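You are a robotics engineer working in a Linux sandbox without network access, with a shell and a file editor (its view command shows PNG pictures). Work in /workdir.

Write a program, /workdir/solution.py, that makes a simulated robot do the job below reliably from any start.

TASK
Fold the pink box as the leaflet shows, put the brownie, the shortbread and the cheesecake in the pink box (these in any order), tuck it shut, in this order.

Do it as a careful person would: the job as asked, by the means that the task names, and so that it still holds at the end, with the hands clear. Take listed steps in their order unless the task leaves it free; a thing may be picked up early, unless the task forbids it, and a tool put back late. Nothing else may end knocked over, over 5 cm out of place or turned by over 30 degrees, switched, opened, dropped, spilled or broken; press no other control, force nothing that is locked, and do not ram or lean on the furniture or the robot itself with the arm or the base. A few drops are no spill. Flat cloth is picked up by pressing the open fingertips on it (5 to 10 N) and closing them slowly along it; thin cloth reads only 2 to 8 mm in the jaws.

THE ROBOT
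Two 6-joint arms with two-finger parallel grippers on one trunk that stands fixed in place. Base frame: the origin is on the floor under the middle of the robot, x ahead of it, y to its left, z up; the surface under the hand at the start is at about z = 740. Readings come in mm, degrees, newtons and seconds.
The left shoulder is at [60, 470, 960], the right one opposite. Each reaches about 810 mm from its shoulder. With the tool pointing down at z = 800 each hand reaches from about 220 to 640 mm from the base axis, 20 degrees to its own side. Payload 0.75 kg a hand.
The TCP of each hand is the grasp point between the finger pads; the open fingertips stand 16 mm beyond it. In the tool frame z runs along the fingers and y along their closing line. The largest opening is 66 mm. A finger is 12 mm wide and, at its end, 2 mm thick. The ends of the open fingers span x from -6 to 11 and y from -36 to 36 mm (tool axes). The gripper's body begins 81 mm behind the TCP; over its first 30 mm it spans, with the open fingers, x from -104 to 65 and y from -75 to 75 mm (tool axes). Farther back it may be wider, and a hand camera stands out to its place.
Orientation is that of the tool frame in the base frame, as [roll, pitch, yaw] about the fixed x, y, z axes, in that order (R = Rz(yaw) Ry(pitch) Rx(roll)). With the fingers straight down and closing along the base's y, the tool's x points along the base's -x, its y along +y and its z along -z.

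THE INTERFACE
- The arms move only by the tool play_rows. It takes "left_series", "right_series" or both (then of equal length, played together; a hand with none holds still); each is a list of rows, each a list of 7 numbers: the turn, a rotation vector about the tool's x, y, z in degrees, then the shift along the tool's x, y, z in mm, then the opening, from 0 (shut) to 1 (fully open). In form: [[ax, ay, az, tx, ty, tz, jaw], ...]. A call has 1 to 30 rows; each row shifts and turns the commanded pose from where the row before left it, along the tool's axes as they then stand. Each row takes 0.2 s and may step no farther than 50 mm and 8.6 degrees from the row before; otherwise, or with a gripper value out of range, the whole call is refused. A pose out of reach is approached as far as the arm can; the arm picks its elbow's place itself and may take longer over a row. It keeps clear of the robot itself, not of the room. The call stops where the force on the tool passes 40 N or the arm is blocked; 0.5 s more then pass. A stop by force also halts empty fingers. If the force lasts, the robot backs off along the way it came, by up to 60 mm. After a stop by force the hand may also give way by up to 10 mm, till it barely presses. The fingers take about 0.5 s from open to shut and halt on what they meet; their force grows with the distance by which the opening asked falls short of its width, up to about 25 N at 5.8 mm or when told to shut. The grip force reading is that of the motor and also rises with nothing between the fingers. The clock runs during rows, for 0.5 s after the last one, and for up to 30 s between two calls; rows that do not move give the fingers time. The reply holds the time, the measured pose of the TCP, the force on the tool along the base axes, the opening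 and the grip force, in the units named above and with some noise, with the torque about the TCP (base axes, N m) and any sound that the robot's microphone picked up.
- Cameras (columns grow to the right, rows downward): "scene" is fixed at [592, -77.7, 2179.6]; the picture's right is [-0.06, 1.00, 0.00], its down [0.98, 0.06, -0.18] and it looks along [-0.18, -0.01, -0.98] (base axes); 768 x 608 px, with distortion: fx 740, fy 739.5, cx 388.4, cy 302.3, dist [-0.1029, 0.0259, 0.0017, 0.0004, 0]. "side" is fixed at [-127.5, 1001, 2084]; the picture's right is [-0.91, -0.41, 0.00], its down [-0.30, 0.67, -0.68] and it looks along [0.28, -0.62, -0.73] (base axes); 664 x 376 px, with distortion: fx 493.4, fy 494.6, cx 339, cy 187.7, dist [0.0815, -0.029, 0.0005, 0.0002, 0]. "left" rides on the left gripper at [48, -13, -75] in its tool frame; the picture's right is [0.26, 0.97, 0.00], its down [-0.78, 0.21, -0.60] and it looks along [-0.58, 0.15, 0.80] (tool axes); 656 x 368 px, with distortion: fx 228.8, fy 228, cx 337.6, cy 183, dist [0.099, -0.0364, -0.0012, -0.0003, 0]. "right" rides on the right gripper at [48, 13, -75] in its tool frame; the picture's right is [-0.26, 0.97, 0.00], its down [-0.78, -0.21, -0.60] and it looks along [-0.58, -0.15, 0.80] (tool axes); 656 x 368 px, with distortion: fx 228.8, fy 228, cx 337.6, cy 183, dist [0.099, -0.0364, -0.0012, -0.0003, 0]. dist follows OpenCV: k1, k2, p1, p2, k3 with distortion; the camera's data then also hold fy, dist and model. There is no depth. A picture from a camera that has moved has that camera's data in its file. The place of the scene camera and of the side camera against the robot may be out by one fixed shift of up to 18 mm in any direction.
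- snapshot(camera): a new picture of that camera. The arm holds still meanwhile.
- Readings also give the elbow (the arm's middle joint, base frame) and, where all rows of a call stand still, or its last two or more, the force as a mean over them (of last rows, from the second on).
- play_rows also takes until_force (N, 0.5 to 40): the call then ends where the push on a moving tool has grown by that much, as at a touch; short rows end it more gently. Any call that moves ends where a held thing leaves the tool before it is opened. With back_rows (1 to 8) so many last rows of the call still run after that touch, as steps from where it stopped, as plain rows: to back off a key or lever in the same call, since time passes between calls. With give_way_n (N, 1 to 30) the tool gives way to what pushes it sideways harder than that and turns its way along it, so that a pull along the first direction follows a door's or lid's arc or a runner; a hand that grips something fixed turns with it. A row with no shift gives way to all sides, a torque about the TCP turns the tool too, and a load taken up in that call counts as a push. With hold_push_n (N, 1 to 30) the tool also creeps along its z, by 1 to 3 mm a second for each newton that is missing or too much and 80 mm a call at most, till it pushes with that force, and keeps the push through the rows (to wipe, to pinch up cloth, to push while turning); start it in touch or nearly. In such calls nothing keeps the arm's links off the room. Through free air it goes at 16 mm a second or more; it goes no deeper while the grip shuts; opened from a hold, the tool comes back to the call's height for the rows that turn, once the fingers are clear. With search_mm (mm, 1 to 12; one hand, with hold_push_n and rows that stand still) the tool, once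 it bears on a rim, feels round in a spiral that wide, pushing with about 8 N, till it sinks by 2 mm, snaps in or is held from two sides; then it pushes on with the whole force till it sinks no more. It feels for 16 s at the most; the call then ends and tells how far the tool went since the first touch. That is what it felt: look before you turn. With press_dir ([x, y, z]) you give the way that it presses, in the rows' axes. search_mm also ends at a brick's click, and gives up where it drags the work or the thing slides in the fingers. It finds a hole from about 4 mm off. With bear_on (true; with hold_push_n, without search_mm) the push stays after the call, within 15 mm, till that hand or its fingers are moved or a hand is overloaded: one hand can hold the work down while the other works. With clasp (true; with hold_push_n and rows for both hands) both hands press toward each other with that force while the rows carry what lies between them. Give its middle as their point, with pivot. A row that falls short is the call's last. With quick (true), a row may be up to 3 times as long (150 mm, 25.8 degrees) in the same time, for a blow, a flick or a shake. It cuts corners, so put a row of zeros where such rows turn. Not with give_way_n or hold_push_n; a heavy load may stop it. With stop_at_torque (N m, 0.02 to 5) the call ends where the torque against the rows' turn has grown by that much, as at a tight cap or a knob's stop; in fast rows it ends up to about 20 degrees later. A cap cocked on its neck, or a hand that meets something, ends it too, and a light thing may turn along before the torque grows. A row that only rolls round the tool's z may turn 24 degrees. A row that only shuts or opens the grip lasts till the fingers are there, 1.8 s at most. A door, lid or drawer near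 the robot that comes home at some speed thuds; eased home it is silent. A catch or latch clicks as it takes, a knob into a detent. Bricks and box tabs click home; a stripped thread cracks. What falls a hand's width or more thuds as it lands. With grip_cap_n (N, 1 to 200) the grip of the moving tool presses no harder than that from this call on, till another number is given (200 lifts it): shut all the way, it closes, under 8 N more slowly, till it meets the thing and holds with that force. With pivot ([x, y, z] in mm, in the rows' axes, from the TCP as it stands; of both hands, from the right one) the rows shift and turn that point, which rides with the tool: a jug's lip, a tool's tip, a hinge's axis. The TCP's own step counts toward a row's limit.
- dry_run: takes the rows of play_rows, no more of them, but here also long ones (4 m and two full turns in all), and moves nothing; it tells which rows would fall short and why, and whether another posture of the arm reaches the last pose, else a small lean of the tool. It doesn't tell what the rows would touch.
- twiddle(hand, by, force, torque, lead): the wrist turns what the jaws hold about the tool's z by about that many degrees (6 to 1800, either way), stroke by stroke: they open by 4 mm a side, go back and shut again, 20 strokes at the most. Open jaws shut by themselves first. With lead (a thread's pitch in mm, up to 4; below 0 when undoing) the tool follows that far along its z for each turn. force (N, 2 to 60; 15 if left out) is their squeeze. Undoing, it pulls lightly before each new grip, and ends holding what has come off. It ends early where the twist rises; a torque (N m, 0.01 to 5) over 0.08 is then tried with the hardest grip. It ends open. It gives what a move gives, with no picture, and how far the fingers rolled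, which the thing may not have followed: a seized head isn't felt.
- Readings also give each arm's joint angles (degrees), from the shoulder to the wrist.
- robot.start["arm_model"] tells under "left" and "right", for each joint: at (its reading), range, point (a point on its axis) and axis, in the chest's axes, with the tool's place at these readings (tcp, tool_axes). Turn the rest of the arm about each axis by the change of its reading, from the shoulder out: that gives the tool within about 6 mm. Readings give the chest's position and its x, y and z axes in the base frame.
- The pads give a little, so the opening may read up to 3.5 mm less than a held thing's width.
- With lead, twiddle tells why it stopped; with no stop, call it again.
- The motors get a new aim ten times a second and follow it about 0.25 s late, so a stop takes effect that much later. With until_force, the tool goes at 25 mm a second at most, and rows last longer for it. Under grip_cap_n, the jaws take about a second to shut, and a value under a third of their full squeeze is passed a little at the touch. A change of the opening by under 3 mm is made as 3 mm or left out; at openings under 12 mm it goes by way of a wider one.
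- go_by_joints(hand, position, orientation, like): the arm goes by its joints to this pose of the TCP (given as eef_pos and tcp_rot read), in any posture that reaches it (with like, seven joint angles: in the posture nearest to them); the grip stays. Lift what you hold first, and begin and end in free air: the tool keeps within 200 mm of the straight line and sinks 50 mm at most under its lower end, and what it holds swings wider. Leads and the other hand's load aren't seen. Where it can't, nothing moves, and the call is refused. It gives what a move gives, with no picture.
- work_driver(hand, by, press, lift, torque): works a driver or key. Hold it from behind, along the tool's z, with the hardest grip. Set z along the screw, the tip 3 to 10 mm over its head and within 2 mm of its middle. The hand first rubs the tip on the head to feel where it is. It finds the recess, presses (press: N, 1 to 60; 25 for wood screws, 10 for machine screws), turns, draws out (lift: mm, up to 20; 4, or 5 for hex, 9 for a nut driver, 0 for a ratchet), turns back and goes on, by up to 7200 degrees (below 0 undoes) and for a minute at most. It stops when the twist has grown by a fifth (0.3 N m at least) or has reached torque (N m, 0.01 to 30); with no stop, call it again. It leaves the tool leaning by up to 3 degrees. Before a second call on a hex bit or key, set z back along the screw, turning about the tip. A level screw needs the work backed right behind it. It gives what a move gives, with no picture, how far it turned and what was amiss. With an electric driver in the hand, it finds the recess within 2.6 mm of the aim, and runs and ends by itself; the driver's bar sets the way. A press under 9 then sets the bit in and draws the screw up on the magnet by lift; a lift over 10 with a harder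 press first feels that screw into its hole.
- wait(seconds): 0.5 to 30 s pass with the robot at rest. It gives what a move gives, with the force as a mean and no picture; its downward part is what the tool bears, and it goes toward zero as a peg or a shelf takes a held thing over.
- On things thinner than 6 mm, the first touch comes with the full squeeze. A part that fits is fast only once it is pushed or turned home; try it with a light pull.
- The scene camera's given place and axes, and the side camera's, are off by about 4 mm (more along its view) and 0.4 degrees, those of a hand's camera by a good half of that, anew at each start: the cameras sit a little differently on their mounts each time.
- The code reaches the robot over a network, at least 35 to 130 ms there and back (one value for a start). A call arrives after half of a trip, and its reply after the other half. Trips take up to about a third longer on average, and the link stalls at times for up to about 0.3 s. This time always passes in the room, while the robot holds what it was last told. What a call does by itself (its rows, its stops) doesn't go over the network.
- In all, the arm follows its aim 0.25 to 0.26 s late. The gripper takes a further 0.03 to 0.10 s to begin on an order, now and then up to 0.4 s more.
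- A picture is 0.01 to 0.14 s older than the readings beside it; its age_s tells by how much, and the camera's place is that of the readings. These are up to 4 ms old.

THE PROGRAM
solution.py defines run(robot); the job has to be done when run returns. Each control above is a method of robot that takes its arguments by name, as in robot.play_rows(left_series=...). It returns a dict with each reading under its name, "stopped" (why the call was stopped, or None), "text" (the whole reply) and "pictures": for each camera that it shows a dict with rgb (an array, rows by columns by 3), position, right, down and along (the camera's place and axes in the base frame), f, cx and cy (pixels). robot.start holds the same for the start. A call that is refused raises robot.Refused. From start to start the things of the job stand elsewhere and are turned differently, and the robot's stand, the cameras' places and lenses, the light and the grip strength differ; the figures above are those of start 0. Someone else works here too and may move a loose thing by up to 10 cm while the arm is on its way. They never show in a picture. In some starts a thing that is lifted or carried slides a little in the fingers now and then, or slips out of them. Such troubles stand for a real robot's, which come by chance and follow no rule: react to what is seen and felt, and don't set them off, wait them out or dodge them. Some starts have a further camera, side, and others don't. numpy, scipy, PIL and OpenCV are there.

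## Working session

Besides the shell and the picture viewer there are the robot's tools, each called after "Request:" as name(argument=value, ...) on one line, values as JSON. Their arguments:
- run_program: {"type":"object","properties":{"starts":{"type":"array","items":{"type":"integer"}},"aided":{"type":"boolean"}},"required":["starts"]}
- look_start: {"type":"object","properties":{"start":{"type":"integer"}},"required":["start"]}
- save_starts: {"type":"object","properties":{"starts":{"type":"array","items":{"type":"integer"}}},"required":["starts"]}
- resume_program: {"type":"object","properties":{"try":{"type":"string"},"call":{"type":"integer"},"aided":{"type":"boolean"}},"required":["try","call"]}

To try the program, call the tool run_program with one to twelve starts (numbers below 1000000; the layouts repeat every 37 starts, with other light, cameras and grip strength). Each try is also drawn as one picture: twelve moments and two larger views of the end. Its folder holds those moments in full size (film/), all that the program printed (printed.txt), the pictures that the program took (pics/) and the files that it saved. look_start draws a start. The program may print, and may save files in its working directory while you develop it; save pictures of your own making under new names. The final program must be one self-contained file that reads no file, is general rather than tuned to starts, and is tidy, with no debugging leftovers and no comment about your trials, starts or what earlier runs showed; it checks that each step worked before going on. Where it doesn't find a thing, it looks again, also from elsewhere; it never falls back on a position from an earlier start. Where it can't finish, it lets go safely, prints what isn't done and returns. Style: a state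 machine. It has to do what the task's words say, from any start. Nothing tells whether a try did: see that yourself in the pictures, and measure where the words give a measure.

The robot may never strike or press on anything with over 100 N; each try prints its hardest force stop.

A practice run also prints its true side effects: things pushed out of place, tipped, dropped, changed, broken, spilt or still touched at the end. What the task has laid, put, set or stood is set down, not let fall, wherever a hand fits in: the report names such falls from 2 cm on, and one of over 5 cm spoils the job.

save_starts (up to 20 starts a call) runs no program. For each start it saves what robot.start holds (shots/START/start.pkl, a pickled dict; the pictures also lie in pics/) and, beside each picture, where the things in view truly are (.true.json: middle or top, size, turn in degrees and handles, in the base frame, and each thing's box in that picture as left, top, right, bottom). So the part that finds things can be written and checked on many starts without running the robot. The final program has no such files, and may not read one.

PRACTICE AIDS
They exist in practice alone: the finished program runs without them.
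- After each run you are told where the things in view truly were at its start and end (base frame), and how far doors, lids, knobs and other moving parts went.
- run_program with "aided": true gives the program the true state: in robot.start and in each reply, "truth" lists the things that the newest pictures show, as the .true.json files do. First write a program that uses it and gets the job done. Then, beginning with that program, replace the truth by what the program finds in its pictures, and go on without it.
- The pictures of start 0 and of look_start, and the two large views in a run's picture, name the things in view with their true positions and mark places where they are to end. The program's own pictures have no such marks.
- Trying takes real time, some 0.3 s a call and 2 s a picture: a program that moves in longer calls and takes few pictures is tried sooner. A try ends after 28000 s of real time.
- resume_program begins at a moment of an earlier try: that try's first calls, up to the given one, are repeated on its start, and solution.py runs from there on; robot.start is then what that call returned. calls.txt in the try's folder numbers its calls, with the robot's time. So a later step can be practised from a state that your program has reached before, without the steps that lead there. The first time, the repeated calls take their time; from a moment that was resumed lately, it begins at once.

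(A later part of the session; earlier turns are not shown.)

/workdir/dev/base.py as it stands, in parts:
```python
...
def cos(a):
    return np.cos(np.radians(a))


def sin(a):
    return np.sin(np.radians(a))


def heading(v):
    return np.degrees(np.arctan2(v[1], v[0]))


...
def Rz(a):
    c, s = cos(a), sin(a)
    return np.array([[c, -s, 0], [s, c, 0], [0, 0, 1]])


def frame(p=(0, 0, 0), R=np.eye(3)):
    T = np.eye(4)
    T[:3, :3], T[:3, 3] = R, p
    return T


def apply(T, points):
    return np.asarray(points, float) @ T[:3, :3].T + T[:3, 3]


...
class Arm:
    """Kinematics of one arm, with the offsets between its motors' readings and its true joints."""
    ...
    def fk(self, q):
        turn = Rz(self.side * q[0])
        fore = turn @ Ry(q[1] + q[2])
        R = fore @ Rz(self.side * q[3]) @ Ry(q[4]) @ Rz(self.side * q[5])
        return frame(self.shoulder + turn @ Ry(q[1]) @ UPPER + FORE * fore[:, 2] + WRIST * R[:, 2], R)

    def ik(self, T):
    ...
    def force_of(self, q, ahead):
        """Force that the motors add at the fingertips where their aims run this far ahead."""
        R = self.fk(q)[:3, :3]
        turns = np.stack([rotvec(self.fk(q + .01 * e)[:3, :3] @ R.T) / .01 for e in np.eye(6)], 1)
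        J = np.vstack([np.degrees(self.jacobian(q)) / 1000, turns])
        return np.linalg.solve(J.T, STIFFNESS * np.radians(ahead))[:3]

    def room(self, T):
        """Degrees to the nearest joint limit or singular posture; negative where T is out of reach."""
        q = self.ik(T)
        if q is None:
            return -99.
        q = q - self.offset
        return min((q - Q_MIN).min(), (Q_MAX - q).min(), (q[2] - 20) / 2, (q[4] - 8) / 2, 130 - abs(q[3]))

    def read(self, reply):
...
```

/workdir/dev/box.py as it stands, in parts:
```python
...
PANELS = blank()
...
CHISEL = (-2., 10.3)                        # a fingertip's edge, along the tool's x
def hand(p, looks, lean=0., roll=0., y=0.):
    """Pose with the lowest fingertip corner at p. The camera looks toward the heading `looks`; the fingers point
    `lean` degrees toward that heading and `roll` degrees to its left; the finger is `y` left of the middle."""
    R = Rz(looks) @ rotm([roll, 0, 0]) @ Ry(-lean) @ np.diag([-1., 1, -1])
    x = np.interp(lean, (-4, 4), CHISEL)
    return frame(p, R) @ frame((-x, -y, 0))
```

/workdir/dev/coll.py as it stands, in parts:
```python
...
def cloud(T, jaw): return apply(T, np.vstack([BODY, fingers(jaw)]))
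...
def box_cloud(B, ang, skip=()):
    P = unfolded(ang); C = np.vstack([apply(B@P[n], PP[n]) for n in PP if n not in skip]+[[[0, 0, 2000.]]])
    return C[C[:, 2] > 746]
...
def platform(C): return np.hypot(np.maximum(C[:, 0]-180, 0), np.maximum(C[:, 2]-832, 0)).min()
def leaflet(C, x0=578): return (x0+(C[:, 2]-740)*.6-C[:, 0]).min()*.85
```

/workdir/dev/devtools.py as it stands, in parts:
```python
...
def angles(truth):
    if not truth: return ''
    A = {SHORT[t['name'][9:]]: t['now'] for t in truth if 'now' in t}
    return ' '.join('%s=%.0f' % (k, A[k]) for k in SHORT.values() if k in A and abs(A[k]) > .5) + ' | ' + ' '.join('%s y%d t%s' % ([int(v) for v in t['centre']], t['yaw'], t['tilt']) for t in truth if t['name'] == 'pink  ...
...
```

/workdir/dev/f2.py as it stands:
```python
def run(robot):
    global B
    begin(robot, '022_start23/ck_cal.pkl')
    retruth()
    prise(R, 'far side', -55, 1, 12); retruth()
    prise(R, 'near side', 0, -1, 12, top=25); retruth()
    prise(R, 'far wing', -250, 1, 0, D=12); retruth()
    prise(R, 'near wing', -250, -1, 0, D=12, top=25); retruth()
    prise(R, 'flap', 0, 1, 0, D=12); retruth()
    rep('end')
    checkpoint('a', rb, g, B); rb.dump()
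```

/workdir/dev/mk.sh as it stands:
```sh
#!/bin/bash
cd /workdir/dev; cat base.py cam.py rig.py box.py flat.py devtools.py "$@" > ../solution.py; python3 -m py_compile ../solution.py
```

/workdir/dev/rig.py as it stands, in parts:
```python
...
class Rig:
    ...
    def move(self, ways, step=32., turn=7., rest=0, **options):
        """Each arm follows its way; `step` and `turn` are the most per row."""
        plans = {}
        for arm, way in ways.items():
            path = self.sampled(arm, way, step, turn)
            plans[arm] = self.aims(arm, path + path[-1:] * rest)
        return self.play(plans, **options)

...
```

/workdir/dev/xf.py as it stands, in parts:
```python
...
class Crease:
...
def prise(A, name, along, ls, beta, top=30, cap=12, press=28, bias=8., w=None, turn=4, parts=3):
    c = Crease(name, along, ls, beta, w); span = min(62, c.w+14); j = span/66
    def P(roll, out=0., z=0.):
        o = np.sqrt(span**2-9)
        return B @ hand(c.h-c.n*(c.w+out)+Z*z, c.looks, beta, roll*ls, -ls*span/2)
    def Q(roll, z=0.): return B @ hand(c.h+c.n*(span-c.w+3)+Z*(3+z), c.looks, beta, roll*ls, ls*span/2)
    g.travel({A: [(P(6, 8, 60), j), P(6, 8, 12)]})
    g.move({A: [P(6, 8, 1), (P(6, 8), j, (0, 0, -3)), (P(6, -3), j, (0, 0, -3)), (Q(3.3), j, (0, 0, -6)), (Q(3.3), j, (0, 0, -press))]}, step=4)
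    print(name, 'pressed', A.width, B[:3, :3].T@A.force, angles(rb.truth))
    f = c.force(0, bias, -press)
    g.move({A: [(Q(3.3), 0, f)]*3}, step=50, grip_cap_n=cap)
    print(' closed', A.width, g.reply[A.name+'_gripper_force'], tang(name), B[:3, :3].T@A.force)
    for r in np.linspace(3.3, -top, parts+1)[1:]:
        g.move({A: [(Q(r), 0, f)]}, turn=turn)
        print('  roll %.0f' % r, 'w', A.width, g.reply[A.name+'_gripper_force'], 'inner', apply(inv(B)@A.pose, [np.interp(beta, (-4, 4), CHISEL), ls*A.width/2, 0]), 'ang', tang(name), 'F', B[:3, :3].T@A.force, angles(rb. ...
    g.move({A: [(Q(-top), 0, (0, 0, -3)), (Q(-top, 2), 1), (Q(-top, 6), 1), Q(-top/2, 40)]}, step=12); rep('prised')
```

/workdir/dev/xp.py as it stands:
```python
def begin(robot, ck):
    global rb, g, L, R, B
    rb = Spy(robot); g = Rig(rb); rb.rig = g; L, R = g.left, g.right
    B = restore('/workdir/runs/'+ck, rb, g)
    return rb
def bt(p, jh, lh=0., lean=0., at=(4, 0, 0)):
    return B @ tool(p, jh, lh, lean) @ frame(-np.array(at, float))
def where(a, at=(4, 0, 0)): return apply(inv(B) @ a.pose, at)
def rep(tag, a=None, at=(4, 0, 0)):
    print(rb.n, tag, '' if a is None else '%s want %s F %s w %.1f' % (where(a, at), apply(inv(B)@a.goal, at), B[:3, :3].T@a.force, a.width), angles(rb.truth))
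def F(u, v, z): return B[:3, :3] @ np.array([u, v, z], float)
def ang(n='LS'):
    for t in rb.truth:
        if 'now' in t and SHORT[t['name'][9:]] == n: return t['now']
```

```bash
cd /workdir; cat $(ls -d runs/* | tail -1)/printed.txt | cut -c1-220 | head -24
```

```text
far side pressed 61.3 [ 4.4 -7.4 22.7]  | [396, -62, 741] y178 t0
 closed 58.6 9.5 0.1 [ 1.3 -8.3 24.3]
  roll -8 w 58.1 9.4 inner [-58.5 -80.8   3.7] ang 11.5 F [  8.2 -18.1  24.7]  [393, -63, 741] y177 t0
  roll -19 w 57.1 9.6 inner [-58.9 -80.    3.9] ang 24.3 F [  3.3 -11.6  28.7]  [392, -63, 741] y177 t0
  roll -30 w 55.8 9.5 inner [-58.9 -79.6   4.2] ang 37.3 F [  5.6 -13.9  26.6]  [391, -63, 741] y177 t0
45 prised  LS=14 | [383, -63, 741] y178 t0
near side pressed 63.7 [-7.3  6.4 28. ] LS=14 | [383, -63, 741] y178 t0
 closed 62.1 9.4 0.1 [-11.   15.8  30.2]
  roll -6 w 54.1 9.4 inner [ 0.2 81.1  3. ] ang 7.7 F [-4.5 10.  21.1]  [388, -62, 741] y178 t0
  roll -16 w 53.4 9.0 inner [ 0.3 81.4  3.4] ang 17.9 F [-4.2 10.5 21.1]  [388, -62, 741] y178 t0
  roll -25 w 53.0 9.9 inner [ 0.7 80.9  3.8] ang 27.8 F [-4.5 10.7 21.3]  [388, -62, 741] y178 t0
53 prised  LS=14 RS=7 | [394, -62, 741] y178 t0
Traceback (most recent call last):
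  File "solution.py", line 571, in run
    prise(R, 'far wing', -250, 1, 0, D=12); retruth()
    ~~~~~^^^^^^^^^^^^^^^^^^^^^^^^^^^^^^^^^
TypeError: prise() got an unexpected keyword argument 'D'
```

```bash
cd /workdir; sed -i 's/, D=12//' dev/f2.py; sed -i 's/(P(6, -3), j, (0, 0, -3)), (Q(3.3), j, (0, 0, -6)), (Q(3.3), j, (0, 0, -press))/(P(6, -3), j, c.force(0, 3, -3)), (Q(3.3), j, c.force(0, 3, -6)), (Q(3.3), j, c.force(0, 3, -press))/' dev/xf.py; dev/mk.sh xp.py xf.py f2.py; python3 dev/mock.py 2>&1 | tail -3
```

```text
mock ok
```

Request:
resume_program(try="022_start23", call=37, aided=true)

```text
start 23: the program ran to its end; ended at 125 s after 41 calls; force stops 0; side effects: none; picture: runs/029_start23/film.png
truly, at the start (base frame, mm): pink box middle [396.0, -62.0, 741.0], turned 178.0 degrees; brownie middle [436.0, 206.0, 751.0], turned -148.0 degrees; pink box inside top [396.0, -64.0, 743.0], turned 178.0 degrees; shortbread middle [308.0, 267.0, 749.0], turned -5.0 degrees; cheesecake middle [529.0, 270.0, 751.0], turned 179.0 degrees; pink box right side middle [279.0, -57.0, 741.0], turned to 0.0 degrees (shut 90.0, open 0.0); pink box front wall middle [401.0, 60.0, 741.0], turned to -0.0 degrees (shut 90.0, open 0.0); pink box back wall middle [391.0, -184.0, 741.0], turned to -0.0 degrees (shut 90.0, open 0.0); pink box right front ear middle [284.0, 65.0, 741.0], turned to -0.0 degrees (shut 90.0, open 0.0); pink box right back ear middle [274.0, -179.0, 741.0], turned to 0.0 degrees (shut 90.0, open 0.0); pink box wall top middle [402.0, 89.0, 741.0], turned to -0.0 degrees (shut 90.0, open 0.0); pink box left side middle [513.0, -67.0, 741.0], turned to 0.0 degrees (shut 90.0, open 0.0); pink box inner wall middle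 [404.0, 117.0, 741.0], turned to 0.0 degrees (shut 90.0, open 0.0); pink box left front ear middle [518.0, 55.0, 741.0], turned to -0.0 degrees (shut 90.0, open 0.0); pink box left back ear middle [508.0, -189.0, 741.0], turned to 0.0 degrees (shut 90.0, open 0.0); pink box lid middle [386.0, -301.0, 741.0], turned to 0.0 degrees (shut 90.0, open 0.0)
truly, at the end (base frame, mm): pink box middle [405.0, -62.0, 742.0], turned 176.0 degrees; brownie middle [436.0, 206.0, 751.0], turned -148.0 degrees; pink box inside top [405.0, -64.0, 743.0], turned 176.0 degrees; shortbread middle [308.0, 267.0, 749.0], turned -5.0 degrees; cheesecake middle [529.0, 270.0, 751.0], turned 179.0 degrees; pink box lid flap middle [383.0, -413.0, 742.0], turned to 0.9 degrees (shut 90.0, open 0.0); pink box lid middle [390.0, -301.0, 741.0], turned to 0.1 degrees (shut 90.0, open 0.0); pink box left lid wing middle [496.0, -311.0, 746.0], turned to 11.8 degrees (shut 90.0, open 0.0); pink box right lid wing middle [283.0, -298.0, 742.0], turned to 0.4 degrees (shut 90.0, open 0.0); pink box back wall middle [397.0, -184.0, 742.0], turned to -0.1 degrees (shut 90.0, open 0.0); pink box inner wall middle [416.0, 117.0, 742.0], turned to -0.0 degrees (shut 90.0, open 0.0); pink box left back ear middle [513.0, -191.0, 748.0], turned to 0.1 degrees (shut 90.0, open 0.0); pink box wall top middle [414.0, 89.0, 742.0], turned to -0.0 degrees (shut 90.0, open 0.0); pink box right front ear middle [296.0, 67.0, 742.0], turned to 0.3 degrees (shut 90.0, open 0.0); pink box right back ear middle [281.0, -177.0, 742.0], turned to 0.3 degrees (shut 90.0, open 0.0); pink box front wall middle [412.0, 60.0, 742.0], turned to 0.0 degrees (shut 90.0, open 0.0)
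truly, parts that move: pink box right side turns from 90 (shut) to 0 (open) degrees: 0 at the start, 0 to 7.4 on the way, 0.2 at the end; pink box front wall turns from 90 (shut) to 0 (open) degrees: -0 at the start, -0 to 0.2 on the way, 0 at the end; pink box back wall turns from 90 (shut) to 0 (open) degrees: -0 at the start, -0.1 to 0.2 on the way, -0.1 at the end; pink box right front ear turns from 90 (shut) to 0 (open) degrees: -0 at the start, -0 to 0.3 on the way, 0.3 at the end; pink box right back ear turns from 90 (shut) to 0 (open) degrees: 0 at the start, 0 to 0.4 on the way, 0.3 at the end; pink box wall top turns from 90 (shut) to 0 (open) degrees: -0 at the start, -0 to -0 on the way, -0 at the end; pink box left side turns from 90 (shut) to 0 (open) degrees: 0 at the start, 0 to 37.8 on the way, 14.3 at the end; pink box inner wall turns from 90 (shut) to 0 (open) degrees: 0 at the start, 0 to 0 on the way, -0 at the end
far side pressed 62.2 [ 3.3 -8.8 24.1]  | [396, -62, 741] y178 t0
 closed 60.2 9.0 0.1 [ 0.6 -8.4 25.5]
  roll -8 w 58.9 9.8 inner [-58.5 -80.4   3.6] ang 11.5 F [  6.8 -16.9  27.1]  [393, -62, 741] y177 t0
  roll -19 w 57.8 9.7 inner [-58.9 -80.    4. ] ang 24.7 F [  5.1 -14.2  27.8]  [393, -62, 741] y177 t0
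  roll -30 w 56.5 9.5 inner [-58.7 -79.6   4.2] ang 37.8 F [  5.8 -13.4  26.3]  [392, -62, 741] y177 t0
45 prised  LS=14 | [385, -62, 742] y178 t0
near side pressed 63.8 [-6.4  8.4 24.4] LS=14 | [385, -62, 741] y178 t0
 closed 61.4 9.1 0.0 [-6.4 13.7 27.8]
  roll -6 w 54.6 9.3 inner [ 1.2 80.4  2.8] ang 7.4 F [-3.5  9.9 20. ]  [390, -62, 741] y178 t0
  roll -16 w 41.6 0.1 inner [-0.5 79.6  3.5] ang 0.1 F [ 2.4  4.9 11. ]  [391, -63, 741] y178 t0
  roll -25 w 0.0 7.6 inner [-10.3  85.    3.8] ang 0.2 F [1.1 0.7 7. ]  [387, -69, 741] y179 t0
53 prised  LS=14 | [401, -66, 742] y177 t0
far wing pressed 56.3 [  2.5 -12.7  26.9] LS=14 | [399, -66, 742] y177 t0
 closed 56.2 9.3 0.1 [  2.  -13.2  27.3]
  roll -8 w 55.5 9.4 inner [-249.7  -71.9    4.4] ang 13.6 F [  1.7 -16.4  27.4]  [398, -66, 742] y177 t0
  roll -19 w 54.2 9.1 inner [-249.6  -71.5    4.3] ang 28.3 F [  1.7 -16.7  25.8]  [398, -66, 742] y177 t0
  roll -30 w 12.6 0.1 inner [-249.3  -71.8    4.4] ang 11.8 F [-3.2  1.8 24.7]  [399, -66, 742] y177 t0
61 prised  LS=14 LW=12 | [397, -64, 742] y176 t0
near wing pressed 57.1 [-1.7 10.6 31.6] LW=12 | [402, -63, 742] y177 t0
 closed 56.5 9.6 0.3 [-1.4 16.1 30.4]
  roll -6 w 28.5 0.6 inner [-247.4   72.8    4.1] ang 0.3 F [-0.7  0.9  9.1]  [403, -63, 742] y177 t0
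  roll -16 w 0.0 4.1 inner [-251.8   88.1    5.4] ang 0.3 F [-2.5  3.6  1.3]  [398, -67, 742] y176 t0
  roll -25 w 0.0 3.3 inner [-253.7   86.9    8.5] ang 0.3 F [-1.9  4.8  2.8]  [398, -67, 742] y176 t0
69 prised  LW=12 | [405, -64, 742] y177 t0
flap pressed 58.2 [-10.3   7.6  29.7] LW=12 | [405, -64, 742] y177 t0
 closed 57.6 9.9 0.2 [-16.1   7.4  31.9]
  roll -8 w 33.0 0.0 inner [-317.4   -1.     4.2] ang 0.9 F [-5.9 -0.2 15.1]  [406, -58, 742] y177 t0
  roll -19 w 9.3 0.0 inner [-321.3    1.7    4.8] ang 0.9 F [-2.2  1.5  4. ]  [405, -61, 742] y177 t0
  roll -30 w 0.0 25.1 inner [-323.4    4.7    6.7] ang 0.9 F [-1.8  3.6  2.6]  [405, -62, 742] y176 t0
77 prised  FL=1 LW=12 | [405, -62, 742] y176 t0
78 end  FL=1 LW=12 | [405, -62, 742] y176 t0
CHECKPOINT a call 78
```

```bash
cd /workdir; cat $(ls -d runs/* | tail -1)/printed.txt | cut -c1-220 | head -14
```

```text
far side pressed 62.2 [ 3.3 -8.8 24.1]  | [396, -62, 741] y178 t0
 closed 60.2 9.0 0.1 [ 0.6 -8.4 25.5]
  roll -8 w 58.9 9.8 inner [-58.5 -80.4   3.6] ang 11.5 F [  6.8 -16.9  27.1]  [393, -62, 741] y177 t0
  roll -19 w 57.8 9.7 inner [-58.9 -80.    4. ] ang 24.7 F [  5.1 -14.2  27.8]  [393, -62, 741] y177 t0
  roll -30 w 56.5 9.5 inner [-58.7 -79.6   4.2] ang 37.8 F [  5.8 -13.4  26.3]  [392, -62, 741] y177 t0
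45 prised  LS=14 | [385, -62, 742] y178 t0
near side pressed 63.8 [-6.4  8.4 24.4] LS=14 | [385, -62, 741] y178 t0
 closed 61.4 9.1 0.0 [-6.4 13.7 27.8]
  roll -6 w 54.6 9.3 inner [ 1.2 80.4  2.8] ang 7.4 F [-3.5  9.9 20. ]  [390, -62, 741] y178 t0
  roll -16 w 41.6 0.1 inner [-0.5 79.6  3.5] ang 0.1 F [ 2.4  4.9 11. ]  [391, -63, 741] y178 t0
  roll -25 w 0.0 7.6 inner [-10.3  85.    3.8] ang 0.2 F [1.1 0.7 7. ]  [387, -69, 741] y179 t0
53 prised  LS=14 | [401, -66, 742] y177 t0
far wing pressed 56.3 [  2.5 -12.7  26.9] LS=14 | [399, -66, 742] y177 t0
 closed 56.2 9.3 0.1 [  2.  -13.2  27.3]
```

```bash
cd /workdir; cat > dev/dq.py <<'EOF'
import sys,pickle
for f in ('base','box','devtools'): exec(open(f'/workdir/dev/{f}.py').read())
d=pickle.load(open(f'/workdir/runs/{sys.argv[1]}/dyn.pkl','rb')); h=sys.argv[2]; lo,hi=int(sys.argv[3]),int(sys.argv[4])
A=Arm(h)
np.set_printoptions(precision=2)
for e in d:
    if lo<=e['n']<=hi:
        a=e['arms'][h]; Rm=Rotation.from_euler('xyz',a['rot'],degrees=True).as_matrix(); T=frame(a['pos'],Rm)@frame((0,0,16))
        q=A.ik(T); P=A.fk(q+a['offset']); dq=A.ik(a['aim'])-q
        print(e['n'],'err',(P-a['goal'])[:3,3].round(1),'dq',dq,'lead',a['lead'][:3],'bias',a['bias'][:3],'pred',-A.force_of(q,dq).round(),'F',np.array(a['F']).round(),'w',a['w'])
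EOF
python3 dev/dq.py 029_start23 right 38 78
```

```text
39 err [-2.  -2.  -5.1] dq [-0.24  0.1   0.56 -0.43 -0.58 -0.14] lead [-0.22  0.6   0.48] bias [-0.15  0.07 -0.  ] pred [21. 14.  3.] F [-4. -2.  2.] w 62.1
40 err [ 6.3 -2.7  1.1] dq [ 1.17  3.1   3.38 -1.05  0.57  0.17] lead [ 0.22 -0.6   0.48] bias [-0.09 -0.22  0.04] pred [43. 25. 25.] F [ 9.  3. 24.] w 62.2
41 err [ 5.4 -2.7  1.1] dq [ 2.31  3.32  3.62 -0.52  1.01  0.1 ] lead [ 0.22 -0.6   0.48] bias [-0.09 -0.22  0.04] pred [45. 23. 26.] F [ 8.  0. 26.] w 60.2
42 err [ 1.2 -3.9  0.1] dq [ 2.5   3.34  3.53 -0.67  0.78  0.14] lead [ 0.22 -0.6   0.48] bias [-0.09 -0.22  0.04] pred [35. 17. 29.] F [17.  6. 27.] w 58.9
43 err [ 0.4 -4.2  0. ] dq [ 2.38  3.45  3.54  0.22  1.03 -0.06] lead [ 0.22 -0.6   0.48] bias [-0.09 -0.22  0.04] pred [29. 14. 31.] F [14.  5. 28.] w 57.8
44 err [-0.4 -4.  -0.4] dq [2.3  3.51 3.34 0.24 0.61 0.46] lead [ 0.22 -0.6   0.48] bias [-0.09 -0.22  0.04] pred [26. 12. 34.] F [14.  5. 26.] w 56.5
45 err [ 0.1 -1.6  0.6] dq [-0.15  0.68 -0.93 -0.44  0.36  0.11] lead [-0.22  0.6  -0.48] bias [-0.09 -0.22  0.04] pred [-26. -22.   3.] F [-6. -5.  2.] w 65.9
47 err [3.  1.9 3. ] dq [ 0.08  0.5   1.03  0.44 -0.75 -0.07] lead [0.22 0.6  0.48] bias [-0.09 -0.22  0.04] pred [ 7. 16.  9.] F [0. 2. 2.] w 63.0
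48 err [-8.   1.   0.4] dq [-1.96  2.61  1.   -0.5  -0.73 -0.43] lead [-0.22  0.6  -0.48] bias [-0.11 -0.16  0.3 ] pred [-9. -2. 33.] F [-9. -6. 24.] w 63.8
49 err [-8.8  1.1  0.2] dq [-3.42  2.46  0.85 -1.05 -1.18 -0.47] lead [-0.22  0.6  -0.48] bias [-0.11 -0.16  0.3 ] pred [-13.   0.  33.] F [-14.  -6.  28.] w 61.4
50 err [ 0.7  0.7 -1. ] dq [-2.77  2.24  0.81 -0.42 -0.3  -0.04] lead [-0.22  0.6  -0.48] bias [-0.11 -0.16  0.3 ] pred [-13.  -2.  26.] F [-10.  -3.  20.] w 54.6
51 err [ 7.8 -0.8 -2.7] dq [-2.1   2.13  0.69 -1.05  0.09  0.01] lead [-0.22  0.6  -0.48] bias [-0.11 -0.16  0.3 ] pred [-13.  -6.  22.] F [-5.  3. 11.] w 41.6
52 err [ 20.5 -11.1 -12.4] dq [-0.41  1.01  0.9  -0.78 -0.07  0.1 ] lead [-0.22  0.6  -0.48] bias [-0.11 -0.16  0.3 ] pred [ 4.  7. 10.] F [-1.  1.  7.] w 0.0
53 err [ 0.3  0.2 -1.1] dq [ 0.23 -0.86  0.63 -0.57 -0.24  0.75] lead [ 0.22 -0.6   0.48] bias [-0.11 -0.16  0.3 ] pred [16. 19. -7.] F [ 4.  6. -2.] w 65.8
55 err [-2.9  2.  -2.3] dq [-0.19  0.27  0.51 -0.97 -0.54  0.23] lead [-0.22  0.6   0.48] bias [-0.11 -0.16  0.3 ] pred [10.  4.  5.] F [-0.  1.  2.] w 58.7
56 err [2.8 0.8 1.4] dq [ 0.59  2.71  2.43 -0.88  0.47  0.63] lead [ 0.22 -0.6   0.48] bias [-0.04 -0.25  0.16] pred [17.  3. 27.] F [13.  2. 27.] w 56.3
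57 err [2.5 0.8 1.4] dq [ 1.16  2.92  2.89 -0.61  0.95  0.57] lead [ 0.22 -0.6   0.48] bias [-0.04 -0.25  0.16] pred [22.  3. 27.] F [13.  1. 27.] w 56.2
58 err [0.8 0.2 1.2] dq [ 1.41  2.7   3.51 -1.1   0.62  1.49] lead [ 0.22 -0.6   0.48] bias [-0.04 -0.25  0.16] pred [36.  6. 29.] F [16.  1. 27.] w 55.5
59 err [-0.1  0.3  0.6] dq [ 1.35  2.75  3.49 -1.38  1.06  2.15] lead [ 0.22 -0.6   0.48] bias [-0.04 -0.25  0.16] pred [36.  3. 34.] F [17.  1. 26.] w 54.2
60 err [-17.6   1.7 -10. ] dq [ 0.28  2.5   1.48 -1.2   0.06  1.16] lead [ 0.22 -0.6   0.48] bias [-0.04 -0.25  0.16] pred [15.  5. 50.] F [-2. -3. 25.] w 12.6
61 err [-0.9  1.8 -1.4] dq [-0.39  0.24 -0.69 -0.61  0.57  0.13] lead [-0.22  0.51 -0.48] bias [-0.04 -0.25  0.16] pred [-16.  -6.  -1.] F [-5. -2.  0.] w 65.9
63 err [1.  3.3 2.5] dq [ 0.03  0.94  0.49 -1.2   0.04  1.53] lead [0.22 0.6  0.48] bias [-0.04 -0.25  0.16] pred [ 2. -3. 21.] F [1. 0. 2.] w 58.6
64 err [-3.3  2.2  1.1] dq [-1.3   1.86 -0.06 -1.4  -0.58  1.05] lead [-0.22  0.6  -0.48] bias [-0.12  0.05  0.08] pred [-14.  -4.  39.] F [-11.  -1.  32.] w 57.1
65 err [-3.4  2.2  1. ] dq [-1.84  1.66 -0.45 -1.9  -1.07  1.16] lead [-0.22  0.6  -0.48] bias [-0.12  0.05  0.08] pred [-18.  -3.  39.] F [-16.  -0.  30.] w 56.5
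66 err [11.8  1.9 -0.8] dq [-0.46  0.99  0.35 -0.99  0.45  0.77] lead [-0.22  0.6  -0.48] bias [-0.12  0.05  0.08] pred [-6. -1. 13.] F [-1. -1.  9.] w 28.5
67 err [ 9.6 -2.5 -5.3] dq [-0.21  0.56 -0.15 -1.13  0.42  0.8 ] lead [-0.22  0.6  -0.48] bias [-0.12  0.05  0.08] pred [-9. -3.  5.] F [-4. -2.  1.] w 0.0
68 err [ 9.  -4.3 -6.6] dq [-0.37  0.8  -0.54 -0.8   0.42  0.62] lead [-0.22  0.6  -0.48] bias [-0.12  0.05  0.08] pred [-18.  -6.   9.] F [-5. -2.  3.] w 0.0
69 err [2.1 2.  0.9] dq [ 0.1  -0.63  0.99 -1.17 -0.36  0.94] lead [ 0.22 -0.6   0.48] bias [-0.12  0.05  0.08] pred [20. 12. -6.] F [ 4.  2. -2.] w 65.9
71 err [-1.1  2.4 -3.2] dq [-0.24 -0.03  0.71 -2.05 -0.3   1.6 ] lead [-0.22  0.6   0.48] bias [-0.12  0.05  0.08] pred [11.  1. -1.] F [0. 1. 2.] w 57.0
72 err [-0.9 -9.5  1.3] dq [ 2.26  2.01  0.21 -1.09 -0.48  1.21] lead [ 0.22  0.6  -0.48] bias [-0.07 -0.29  0.16] pred [-12. -14.  31.] F [ -8. -10.  30.] w 58.2
73 err [-0.9 -9.9  1.3] dq [ 3.29  1.96  0.11 -0.32 -0.58  1.14] lead [ 0.22  0.6  -0.48] bias [-0.07 -0.29  0.16] pred [-12. -19.  32.] F [ -8. -16.  32.] w 57.6
74 err [ 1.5  8.7 -0.6] dq [ 0.79  1.41  0.45 -1.13  0.03  0.96] lead [ 0.22  0.6  -0.48] bias [-0.07 -0.29  0.16] pred [-4. -5. 21.] F [-0. -6. 15.] w 33.0
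75 err [-0.8 15.6 -6. ] dq [-0.04  0.62  0.42 -1.09  0.18  0.94] lead [ 0.22  0.6  -0.48] bias [-0.07 -0.29  0.16] pred [2. 1. 9.] F [-2. -2.  4.] w 9.3
76 err [ -3.8  15.7 -10.7] dq [ 0.15  0.51 -0.34 -1.09  0.9   0.82] lead [ 0.22  0.6  -0.48] bias [-0.07 -0.29  0.16] pred [-11.  -7.   5.] F [-4. -2.  3.] w 0.0
77 err [2.  0.6 1. ] dq [-0.35 -0.78  0.73 -1.08 -0.06  0.25] lead [-0.22 -0.6   0.48] bias [-0.07 -0.29  0.16] pred [20.  9. -7.] F [ 4.  2. -3.] w 65.9
```

```bash
cd /workdir; cat > dev/dr.py <<'EOF'
import sys,pickle
for f in ('base','box','devtools'): exec(open(f'/workdir/dev/{f}.py').read())
d=pickle.load(open(f'/workdir/runs/{sys.argv[1]}/dyn.pkl','rb')); h=sys.argv[2]; lo,hi=int(sys.argv[3]),int(sys.argv[4])
A=Arm(h)
np.set_printoptions(precision=2)
for e in d:
    if lo<=e['n']<=hi:
        a=e['arms'][h]; Rm=Rotation.from_euler('xyz',a['rot'],degrees=True).as_matrix(); T=frame(a['pos'],Rm)@frame((0,0,16))
        q=A.ik(T); P=A.fk(q+a['offset']); w=a['w']
        z=[min(apply(P,[x,s*(w/2+t),0])[2] for x in CHISEL for t in (0,2))-740 for s in (-1,1)]
        M=np.array(a['M']); F=np.array(a['F']); Mt=M+np.cross(-.016*P[:3,2],F)
        if a['push'][2]<-10: print(e['n'],'roll %.1f want %.1f'%(np.degrees(np.arcsin(P[2,1])),np.degrees(np.arcsin(a['goal'][2,1]))),'z(-y,+y)',np.array(z),'Mx %.2f'%(Mt@P[:3,0]),'F',F.round(),'w',w,angles(e['truth']).split('|')[0])
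EOF
python3 dev/dr.py 029_start23 right 38 78; python3 dev/dr.py 027_start23 right 38 88
```

```text
40 roll 2.3 want 3.3 z(-y,+y) [1.03 3.61] Mx -0.29 F [ 9.  3. 24.] w 62.2  
41 roll 2.4 want 3.3 z(-y,+y) [1.03 3.64] Mx 0.50 F [ 8.  0. 26.] w 60.2  
42 roll -7.3 want -7.8 z(-y,+y) [11.1   3.38] Mx -1.18 F [17.  6. 27.] w 58.9 LS=12 
43 roll -18.4 want -18.9 z(-y,+y) [22.22  3.38] Mx -0.94 F [14.  5. 28.] w 57.8 LS=25 
44 roll -29.5 want -30.0 z(-y,+y) [32.06  3.25] Mx -0.80 F [14.  5. 26.] w 56.5 LS=38 
48 roll -2.7 want -3.3 z(-y,+y) [3.25 0.16] Mx -0.61 F [-9. -6. 24.] w 63.8 LS=14 
49 roll -2.6 want -3.3 z(-y,+y) [2.95 0.08] Mx -0.33 F [-14.  -6.  28.] w 61.4 LS=14 
50 roll 5.3 want 6.1 z(-y,+y) [2.61 7.86] Mx 0.80 F [-10.  -3.  20.] w 54.6 LS=14 RS=7 
51 roll 14.2 want 15.6 z(-y,+y) [ 2.99 13.7 ] Mx 0.39 F [-5.  3. 11.] w 41.6 LS=14 
52 roll 23.4 want 25.0 z(-y,+y) [3.01 3.81] Mx 0.08 F [-1.  1.  7.] w 0.0 LS=14 
56 roll 2.4 want 3.3 z(-y,+y) [1.38 3.85] Mx -0.96 F [13.  2. 27.] w 56.3 LS=14 
57 roll 2.5 want 3.3 z(-y,+y) [1.33 3.9 ] Mx -0.47 F [13.  1. 27.] w 56.2 LS=14 
58 roll -7.6 want -7.8 z(-y,+y) [11.6   4.03] Mx -1.11 F [16.  1. 27.] w 55.5 LS=14 LW=14 
59 roll -18.6 want -18.9 z(-y,+y) [21.46  3.56] Mx -1.00 F [17.  1. 26.] w 54.2 LS=14 LW=28 
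60 roll -27.7 want -30.0 z(-y,+y) [10.21  3.42] Mx -0.21 F [-2. -3. 25.] w 12.6 LS=14 LW=12 
64 roll -2.9 want -3.3 z(-y,+y) [3.92 0.92] Mx -0.62 F [-11.  -1.  32.] w 57.1 LW=12 
65 roll -2.8 want -3.3 z(-y,+y) [3.75 0.88] Mx -0.49 F [-16.  -0.  30.] w 56.5 LW=12 
66 roll 4.6 want 6.1 z(-y,+y) [3.85 6.28] Mx 0.18 F [-1. -1.  9.] w 28.5 LW=12 
67 roll 14.3 want 15.6 z(-y,+y) [4.87 5.36] Mx 0.16 F [-4. -2.  1.] w 0.0 LW=12 
68 roll 23.3 want 25.0 z(-y,+y) [7.74 8.53] Mx 0.16 F [-5. -2.  3.] w 0.0 LW=12 
72 roll 3.0 want 3.3 z(-y,+y) [1.03 4.22] Mx 0.84 F [ -8. -10.  30.] w 58.2 LW=12 
73 roll 2.9 want 3.3 z(-y,+y) [1.09 4.16] Mx 0.86 F [ -8. -16.  32.] w 57.6 LW=12 
74 roll -7.1 want -7.8 z(-y,+y) [8.28 3.93] Mx -0.38 F [-0. -6. 15.] w 33.0 FL=1 LW=12 
75 roll -17.7 want -18.9 z(-y,+y) [7.64 4.2 ] Mx -0.12 F [-2. -2.  4.] w 9.3 FL=1 LW=12 
76 roll -28.0 want -30.0 z(-y,+y) [6.64 5.71] Mx -0.14 F [-4. -2.  3.] w 0.0 FL=1 LW=12 
40 roll 2.7 want 3.3 z(-y,+y) [0.73 3.88] Mx 0.98 F [ 0.  0. 29.] w 65.1  
41 roll 2.5 want 3.3 z(-y,+y) [1.06 3.71] Mx 0.28 F [13.  6. 17.] w 58.9  
42 roll 2.7 want 3.3 z(-y,+y) [1.13 3.83] Mx 0.18 F [ 9.  2. 17.] w 55.7  
43 roll 2.7 want 3.3 z(-y,+y) [1.13 3.83] Mx 0.12 F [ 9.  4. 17.] w 55.5  
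44 roll -7.2 want -7.8 z(-y,+y) [10.59  3.47] Mx -0.79 F [11.  5. 17.] w 54.9 LS=11 
45 roll -18.3 want -18.9 z(-y,+y) [21.05  3.45] Mx -0.78 F [10.  5. 17.] w 54.2 LS=23 
46 roll -28.4 want -30.0 z(-y,+y) [4.4  3.44] Mx -0.05 F [0. 1. 3.] w 0.0 LS=8 
50 roll -3.0 want -3.3 z(-y,+y) [3.61 0.07] Mx -1.04 F [-2. -8. 31.] w 65.9 LS=8 
51 roll -2.5 want -3.3 z(-y,+y) [3.01 0.21] Mx -0.06 F [-10.  -9.  28.] w 62.2 LS=8 
52 roll -2.5 want -3.3 z(-y,+y) [3.01 0.21] Mx -0.03 F [-12. -11.  28.] w 62.1 LS=8 
53 roll -2.5 want -3.3 z(-y,+y) [3.01 0.21] Mx -0.03 F [-11.  -9.  29.] w 62.1 LS=8 
54 roll 5.5 want 6.1 z(-y,+y) [2.87 6.56] Mx 0.36 F [-4. -4. 22.] w 36.2 LS=8 
55 roll 14.0 want 15.6 z(-y,+y) [3.06 7.66] Mx 0.18 F [ 1.  1. 14.] w 17.0 LS=8 
56 roll 23.7 want 25.0 z(-y,+y) [2.89 3.69] Mx 0.14 F [-1. -0. 10.] w 0.0 LS=8 
60 roll 3.2 want 3.3 z(-y,+y) [0.95 4.75] Mx 0.86 F [-1. -0. 26.] w 65.3 LS=8 
61 roll 2.6 want 3.3 z(-y,+y) [1.46 4.22] Mx 0.27 F [11.  0. 14.] w 58.2 LS=8 
62 roll 3.0 want 3.3 z(-y,+y) [1.37 4.12] Mx 0.19 F [ 9.  1. 14.] w 49.9 LS=8 
63 roll 3.0 want 3.3 z(-y,+y) [1.39 4.14] Mx 0.00 F [ 9.  0. 14.] w 49.9 LS=8 
64 roll -7.4 want -7.8 z(-y,+y) [10.55  3.97] Mx -0.70 F [10.  2. 15.] w 49.4 LS=8 LW=12 
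65 roll -16.4 want -18.9 z(-y,+y) [4.22 3.66] Mx -0.16 F [-3. -2. 17.] w 0.0 LS=8 LW=2 
66 roll -27.7 want -30.0 z(-y,+y) [4.39 3.46] Mx -0.03 F [-0. -0.  9.] w 0.0 LS=8 LW=2 
70 roll -3.5 want -3.3 z(-y,+y) [4.85 0.72] Mx -1.29 F [ 0. -0. 38.] w 65.3 LW=2 
71 roll -2.9 want -3.3 z(-y,+y) [3.94 0.89] Mx -0.20 F [-0. -0.  5.] w 57.9 LW=2 
72 roll -3.2 want -3.3 z(-y,+y) [3.82 0.82] Mx -0.03 F [ 2.  1. -0.] w 51.5 LW=2 
73 roll -3.2 want -3.3 z(-y,+y) [3.58 0.8 ] Mx 0.03 F [-11.  -2.  37.] w 47.5 LW=2 
74 roll -3.0 want 6.1 z(-y,+y) [3.9  1.32] Mx 0.05 F [0. 1. 6.] w 46.9 LW=2 RW=1 
75 roll 15.5 want 15.6 z(-y,+y) [ 3.4 16.1] Mx 1.17 F [-15.  -3.  36.] w 45.6 LW=2 RW=21 
76 roll 25.0 want 25.0 z(-y,+y) [ 3.18 23.01] Mx 1.06 F [-13.   1.  34.] w 45.0 LW=2 RW=31 
80 roll 3.3 want 3.3 z(-y,+y) [1.16 5.11] Mx 0.21 F [-1. -1.  4.] w 65.8 LW=2 RW=11 
81 roll 2.6 want 3.3 z(-y,+y) [1.25 4.  ] Mx -0.19 F [ 0. -0.  5.] w 57.9 LW=2 RW=11 
82 roll 2.8 want 3.3 z(-y,+y) [0.94 3.89] Mx 0.38 F [-12.  -9.  35.] w 57.6 LW=2 RW=11 
83 roll 2.8 want 3.3 z(-y,+y) [0.94 3.89] Mx 0.34 F [-12.  -9.  34.] w 57.4 LW=2 RW=11 
84 roll -7.7 want -7.8 z(-y,+y) [9.62 3.75] Mx -0.65 F [-6. -4. 27.] w 41.6 LW=2 RW=11 
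85 roll -18.5 want -18.9 z(-y,+y) [9.09 3.97] Mx -0.11 F [-2.  2. 12.] w 14.1 LW=2 RW=11 
86 roll -29.4 want -30.0 z(-y,+y) [4.72 3.74] Mx -0.13 F [-4. -3.  2.] w 0.0 LW=2 RW=11 
```

```bash
cd /workdir; python3 - <<'EOF'
s=open('dev/xf.py').read()
s=s.replace("g.move({A: [(Q(3.3), 0, f)]*3}, step=50, grip_cap_n=cap)","g.move({A: [(Q(3.3), 0, f)]*3+[(Q(r), 0, f) for r in np.arange(3, -1, -.25)]}, step=50, grip_cap_n=cap)")
s=s.replace("np.linspace(3.3, -top, parts+1)","np.linspace(-1, -top, parts+1)")
s=s.replace("(Q(-top), 0, (0, 0, -3)), (Q(-top, 2), 1), (Q(-top, 6), 1), Q(-top/2, 40)]}, step=12)","(Q(-top), 0, (0, 0, -6)), (Q(-top), 1, (0, 0, -3)), (Q(-top), 1, (0, 0, -3)), (Q(-top, 6), 1), Q(-top, 30)]}, step=12)")
open('dev/xf.py','w').write(s)
EOF
dev/mk.sh xp.py xf.py f2.py; python3 dev/mock.py 2>&1 | tail -3
```

```text
mock ok
```

Request:
resume_program(try="022_start23", call=37, aided=true)

```text
start 23: the program ran to its end; ended at 133 s after 41 calls; force stops 1, the hardest at 40 N; side effects: none; picture: runs/030_start23/film.png
truly, at the start (base frame, mm): pink box middle [396.0, -62.0, 741.0], turned 178.0 degrees; brownie middle [436.0, 206.0, 751.0], turned -148.0 degrees; pink box inside top [396.0, -64.0, 743.0], turned 178.0 degrees; shortbread middle [308.0, 267.0, 749.0], turned -5.0 degrees; cheesecake middle [529.0, 270.0, 751.0], turned 179.0 degrees; pink box right side middle [279.0, -57.0, 741.0], turned to 0.0 degrees (shut 90.0, open 0.0); pink box front wall middle [401.0, 60.0, 741.0], turned to -0.0 degrees (shut 90.0, open 0.0); pink box back wall middle [391.0, -184.0, 741.0], turned to -0.0 degrees (shut 90.0, open 0.0); pink box right front ear middle [284.0, 65.0, 741.0], turned to -0.0 degrees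 (shut 90.0, open 0.0); pink box right back ear middle [274.0, -179.0, 741.0], turned to 0.0 degrees (shut 90.0, open 0.0); pink box wall top middle [402.0, 89.0, 741.0], turned to -0.0 degrees (shut 90.0, open 0.0); pink box left side middle [513.0, -67.0, 741.0], turned to 0.0 degrees (shut 90.0, open 0.0); pink box inner wall middle [404.0, 117.0, 741.0], turned to 0.0 degrees (shut 90.0, open 0.0); pink box left front ear middle [518.0, 55.0, 741.0], turned to -0.0 degrees (shut 90.0, open 0.0); pink box left back ear middle [508.0, -189.0, 741.0], turned to 0.0 degrees (shut 90.0, open 0.0); pink box lid middle [386.0, -301.0, 741.0], turned to 0.0 degrees (shut 90.0, open 0.0)
truly, at the end (base frame, mm): pink box middle [407.0, -57.0, 742.0], turned 177.0 degrees; brownie middle [436.0, 206.0, 751.0], turned -148.0 degrees; pink box inside top [407.0, -59.0, 743.0], turned 177.0 degrees; shortbread middle [308.0, 267.0, 749.0], turned -5.0 degrees; cheesecake middle [529.0, 270.0, 751.0], turned 179.0 degrees; pink box lid flap middle [391.0, -409.0, 742.0], turned to 0.5 degrees (shut 90.0, open 0.0); pink box lid middle [396.0, -296.0, 741.0], turned to 0.1 degrees (shut 90.0, open 0.0); pink box left lid wing middle [502.0, -305.0, 745.0], turned to 10.7 degrees (shut 90.0, open 0.0); pink box right lid wing middle [289.0, -295.0, 745.0], turned to 10.4 degrees (shut 90.0, open 0.0); pink box back wall middle [401.0, -179.0, 742.0], turned to -0.1 degrees (shut 90.0, open 0.0); pink box inner wall middle [415.0, 122.0, 742.0], turned to -0.0 degrees (shut 90.0, open 0.0); pink box left back ear middle [517.0, -184.0, 748.0], turned to 0.1 degrees (shut 90.0, open 0.0); pink box right front ear middle [296.0, 70.0, 746.0], turned to 0.1 degrees (shut 90.0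, open 0.0); pink box right back ear middle [285.0, -174.0, 746.0], turned to 0.3 degrees (shut 90.0, open 0.0); pink box wall top middle [413.0, 94.0, 742.0], turned to -0.0 degrees (shut 90.0, open 0.0); pink box front wall middle [412.0, 65.0, 742.0], turned to 0.1 degrees (shut 90.0, open 0.0)
truly, parts that move: pink box right side turns from 90 (shut) to 0 (open) degrees: 0 at the start, 0 to 29.9 on the way, 9.4 at the end; pink box front wall turns from 90 (shut) to 0 (open) degrees: -0 at the start, -0 to 0.5 on the way, 0.1 at the end; pink box back wall turns from 90 (shut) to 0 (open) degrees: -0 at the start, -0.2 to 0.2 on the way, -0.1 at the end; pink box right front ear turns from 90 (shut) to 0 (open) degrees: -0 at the start, -0 to 0.2 on the way, 0.1 at the end; pink box right back ear turns from 90 (shut) to 0 (open) degrees: 0 at the start, 0 to 0.3 on the way, 0.3 at the end; pink box wall top turns from 90 (shut) to 0 (open) degrees: -0 at the start, -0 to -0 on the way, -0 at the end; pink box left side turns from 90 (shut) to 0 (open) degrees: 0 at the start, 0 to 38.2 on the way, 14.1 at the end; pink box inner wall turns from 90 (shut) to 0 (open) degrees: 0 at the start, 0 to 0 on the way, -0 at the end
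 ] ang 26.6 F [  5.1 -13.6  27.8]  [392, -63, 741] y177 t0
  roll -30 w 57.0 9.5 inner [-58.2 -78.2   4.1] ang 38.2 F [  4.1 -12.   26.4]  [392, -63, 741] y177 t0
45 prised  LS=14 | [388, -63, 741] y177 t0
near side pressed 63.4 [-3.1  6.3 23.5] LS=14 | [388, -63, 741] y177 t0
 closed 55.7 9.3 3.2 [-3.9  9.9 20.9]
  roll -9 w 55.2 9.4 inner [ 1.  81.7  3.1] ang 12.3 F [-3.7  9.8 20.1]  [391, -62, 741] y178 t0
  roll -17 w 54.7 9.0 inner [ 1.  81.9  3.5] ang 20.7 F [-3.4 10.7 20.7]  [391, -62, 741] y178 t0
  roll -25 w 54.1 9.6 inner [ 1.1 81.6  3.8] ang 29.9 F [-4.4 10.7 22.1]  [391, -62, 741] y178 t0
53 prised  LS=14 RS=9 | [396, -62, 741] y178 t0
far wing pressed 56.6 [  2.2 -12.   23.5] LS=14 | [396, -62, 742] y178 t0
 closed 54.7 9.8 3.8 [  3.2 -17.8  24.4]
  roll -11 w 54.1 9.5 inner [-249.5  -68.7    4.1] ang 16.4 F [  1.  -16.4  27.4]  [393, -61, 742] y177 t0
  roll -20 w 53.0 9.2 inner [-249.7  -68.8    4.6] ang 29.0 F [  2.1 -14.5  25.4]  [393, -61, 742] y177 t0
  roll -30 w 36.5 0.2 inner [-249.6  -68.3    4.5] ang 10.7 F [-0.1 -4.5 22.8]  [393, -61, 742] y177 t0
61 prised  LS=14 LW=11 | [390, -60, 742] y177 t0
near wing pressed 57.8 [-1.8 13.4 28.5] RS=9 LW=11 | [396, -60, 742] y177 t0
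 closed 48.0 9.4 4.8 [-3.6 10.7 22.4]
  roll -9 w 47.7 9.7 inner [-247.    74.     3.9] ang 13.8 F [-2.2  9.6 18.9]  [397, -60, 742] y177 t0
  roll -17 w 47.0 10.0 inner [-247.   74.    4.] ang 22.8 F [-3.1 11.5 19.6]  [397, -60, 742] y177 t0
  roll -25 w 46.4 8.8 inner [-246.9   73.7    4.6] ang 31.9 F [-0.6 11.  18.7]  [397, -60, 742] y177 t0
69 prised  RS=9 LW=11 RW=10 | [402, -60, 742] y177 t0
flap pressed 58.6 [-11.9  10.2  35.2] LW=11 RW=10 | [402, -60, 742] y177 t0
   !! 73 ['stopped in row 2 (right hand): the force on the tool passed its limit at 40 N (the readings are from after the stop); the commanded pose is now the measured one']
   STOP stopped in row 2 (right hand): the force on the tool passed its limit at 40 N (the readings are from after the stop); the commanded pose is now the measured one []
 closed 55.4 0.1 0.3 [ 0.2 -0.2  2.8]
  roll -11 w 31.0 0.0 inner [-325.7    2.8    4.2] ang 0.3 F [-6.7  7.3 22. ]  [402, -61, 742] y177 t0
  roll -20 w 8.0 0.1 inner [-328.     2.6    4.6] ang 0.3 F [-1.3  3.1  8.1]  [402, -64, 742] y177 t0
  roll -30 w 0.0 0.1 inner [-330.1    3.5    6.9] ang 0.3 F [-2.   2.8  1.6]  [402, -66, 742] y177 t0
77 prised  LW=11 RW=10 | [407, -57, 742] y177 t0
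78 end  LW=11 RW=10 | [407, -57, 742] y177 t0
CHECKPOINT a call 78
```

```bash
cd /workdir; cat $(ls -d runs/* | tail -1)/printed.txt | cut -c1-220 | head -12
```

```text
far side pressed 62.6 [ 1.6 -5.1 23.1]  | [396, -62, 741] y178 t0
 closed 59.8 9.6 3.2 [  6.6 -18.2  25.5]
  roll -11 w 59.4 9.4 inner [-58.1 -78.9   3.7] ang 15.1 F [  7.5 -16.7  26.2]  [392, -63, 741] y177 t0
  roll -20 w 58.2 9.6 inner [-58.3 -78.8   4. ] ang 26.6 F [  5.1 -13.6  27.8]  [392, -63, 741] y177 t0
  roll -30 w 57.0 9.5 inner [-58.2 -78.2   4.1] ang 38.2 F [  4.1 -12.   26.4]  [392, -63, 741] y177 t0
45 prised  LS=14 | [388, -63, 741] y177 t0
near side pressed 63.4 [-3.1  6.3 23.5] LS=14 | [388, -63, 741] y177 t0
 closed 55.7 9.3 3.2 [-3.9  9.9 20.9]
  roll -9 w 55.2 9.4 inner [ 1.  81.7  3.1] ang 12.3 F [-3.7  9.8 20.1]  [391, -62, 741] y178 t0
  roll -17 w 54.7 9.0 inner [ 1.  81.9  3.5] ang 20.7 F [-3.4 10.7 20.7]  [391, -62, 741] y178 t0
  roll -25 w 54.1 9.6 inner [ 1.1 81.6  3.8] ang 29.9 F [-4.4 10.7 22.1]  [391, -62, 741] y178 t0
53 prised  LS=14 RS=9 | [396, -62, 741] y178 t0
```

```bash
cd /workdir; cat > dev/s2.py <<'EOF'
for f in ('base','box','coll'): exec(open(f'/workdir/dev/{f}.py').read())
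L,R=Arm('left'),Arm('right')
import sys
def fold_poses(name,s,ls,beta,top,jaw_end,roll):
    p=PANELS[name]; n=-p.out; w=((p.outline-p.pivot[:2])@p.out[:2]).max(); e=np.array([abs(n[1]),abs(n[0]),0]); h=p.pivot+s*e
    looks=heading(n)-90*ls; out=[]
    for a,r,j in ((0,w+8,jaw_end),(30,w-4,jaw_end),(90,.75*w,jaw_end),(top,.75*w,jaw_end)):
        out.append((hand(h-n*r*cos(a)+Z*r*sin(a),looks,beta,roll*ls,-ls*33*j),j,a))
    return out
def score(B,name,F,H,ang,s,ls,beta,hp,hl,hlean,top,je,roll,hroll=0):
    TH=B@hand([*hp,3],hl,hlean); m={'roomH':H.room(TH)*2.5}
    FP=[(B@T,j,a) for T,j,a in fold_poses(name,s,ls,beta,top,je,roll)]
    m['roomF']=min(F.room(T) for T,_,_ in FP)*2.5
    if min(m.values())<8: return -50+min(m.values())/10,m
    CH=cloud(TH,1); m['Htable']=apply(TH,BODY)[:,2].min()-740; m['Hplat']=platform(CH)
    for T,j,a in FP:
        C=cloud(T,j); A=dict(ang); A[name]=a
        for k,v in (('hh',gap(C,CH)),('plat',platform(C)),('leaf',leaflet(C)+10),('Hbox',gap(CH,box_cloud(B,A))+5),('Fbox',gap(apply(T,BODY),box_cloud(B,A))+5),('Ftab',apply(T,BODY)[:,2].min()-740)): m[k]=min(m.get(k,99),v)
    return min(min(m.values()),25)+.03*sum(min(v,30) for v in m.values()),m
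def search(B,name,F,H,ang,srange,hu,hv,top,N=400,tol=50,je=.55,roll=12):
    rng=np.random.default_rng(0); best=[]
    lo=np.array([srange[0],-30,hu[0],hv[0],-50,0]); hi=np.array([srange[1],35,hu[1],hv[1],50,42]); k=0 if PANELS[name].out[0]==0 else 1
    for ls in (1,-1):
        bx,bs=None,-1e9
        for i in range(N):
            x=rng.uniform(lo,hi) if i<N/3 else np.clip(bx+(hi-lo)*rng.normal(size=6)*.15*(1.1-i/N),lo,hi)
            x=x.round(); hl=round(heading((apply(B,[x[2],x[3],0])-H.shoulder)@B[:3,:3])+x[4])
            sc,m=score(B,name,F,H,ang,x[0],ls,x[1],x[2:4],hl,x[5],top,je,roll); sc-=.3*max(0,abs(x[0]-x[2+k])-tol)+.03*abs(x[1])+.02*abs(x[0]-x[2+k])
            if sc>bs: bs,bx,bm,bh=sc,x,m,hl
        print(name,F.name,'ls',ls,'score %.0f'%bs,'s,beta',bx[:2],'hold',bx[2:4],bh,bx[5],{k:int(v) for k,v in bm.items() if v<30},flush=True)
if __name__=='__main__':
    B=frame([403,-70,740],Rz(90))
    for F,H in ((R,L),(L,R)):
        search(B,'far side',F,H,{'near side':10},(-80,80),(-140,140),(-30,55),135)
        search(B,'near side',F,H,{'far side':81},(-80,80),(-140,140),(-55,30),135)
EOF
time python3 dev/s2.py
```

```text
far side right ls 1 score 5 s,beta [-80.  14.] hold [-78.  15.] -142 41.0 {'roomH': 14, 'roomF': 9, 'hh': 1, 'leaf': 0}
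far side right ls -1 score 5 s,beta [-80. -12.] hold [-56.  12.] -166 40.0 {'roomH': 22, 'roomF': 9, 'hh': 0, 'leaf': 0, 'Hbox': 23}
near side right ls 1 score 7 s,beta [79. -0.] hold [ 79. -31.] -97 17.0 {'roomF': 14, 'hh': 0, 'plat': 0}
near side right ls -1 score 7 s,beta [61. -0.] hold [61. -2.] -94 13.0 {'roomH': 28, 'hh': 0, 'plat': 0}
far side left ls 1 score -75 s,beta [72. -0.] hold [72. 12.] -32 33.0 {'roomH': 7, 'roomF': -247}
far side left ls -1 score -75 s,beta [-76.  -0.] hold [-77.  34.] -17 24.0 {'roomH': 14, 'roomF': -247}
near side left ls 1 score 7 s,beta [30.  2.] hold [ 30. -55.] -90 17.0 {'hh': 1, 'plat': 0}
near side left ls -1 score 7 s,beta [58.  0.] hold [ 57. -33.] -73 13.0 {'roomF': 14, 'hh': 0, 'plat': 0}
real	0m42.739s
user	0m42.331s
sys	0m0.102s
```

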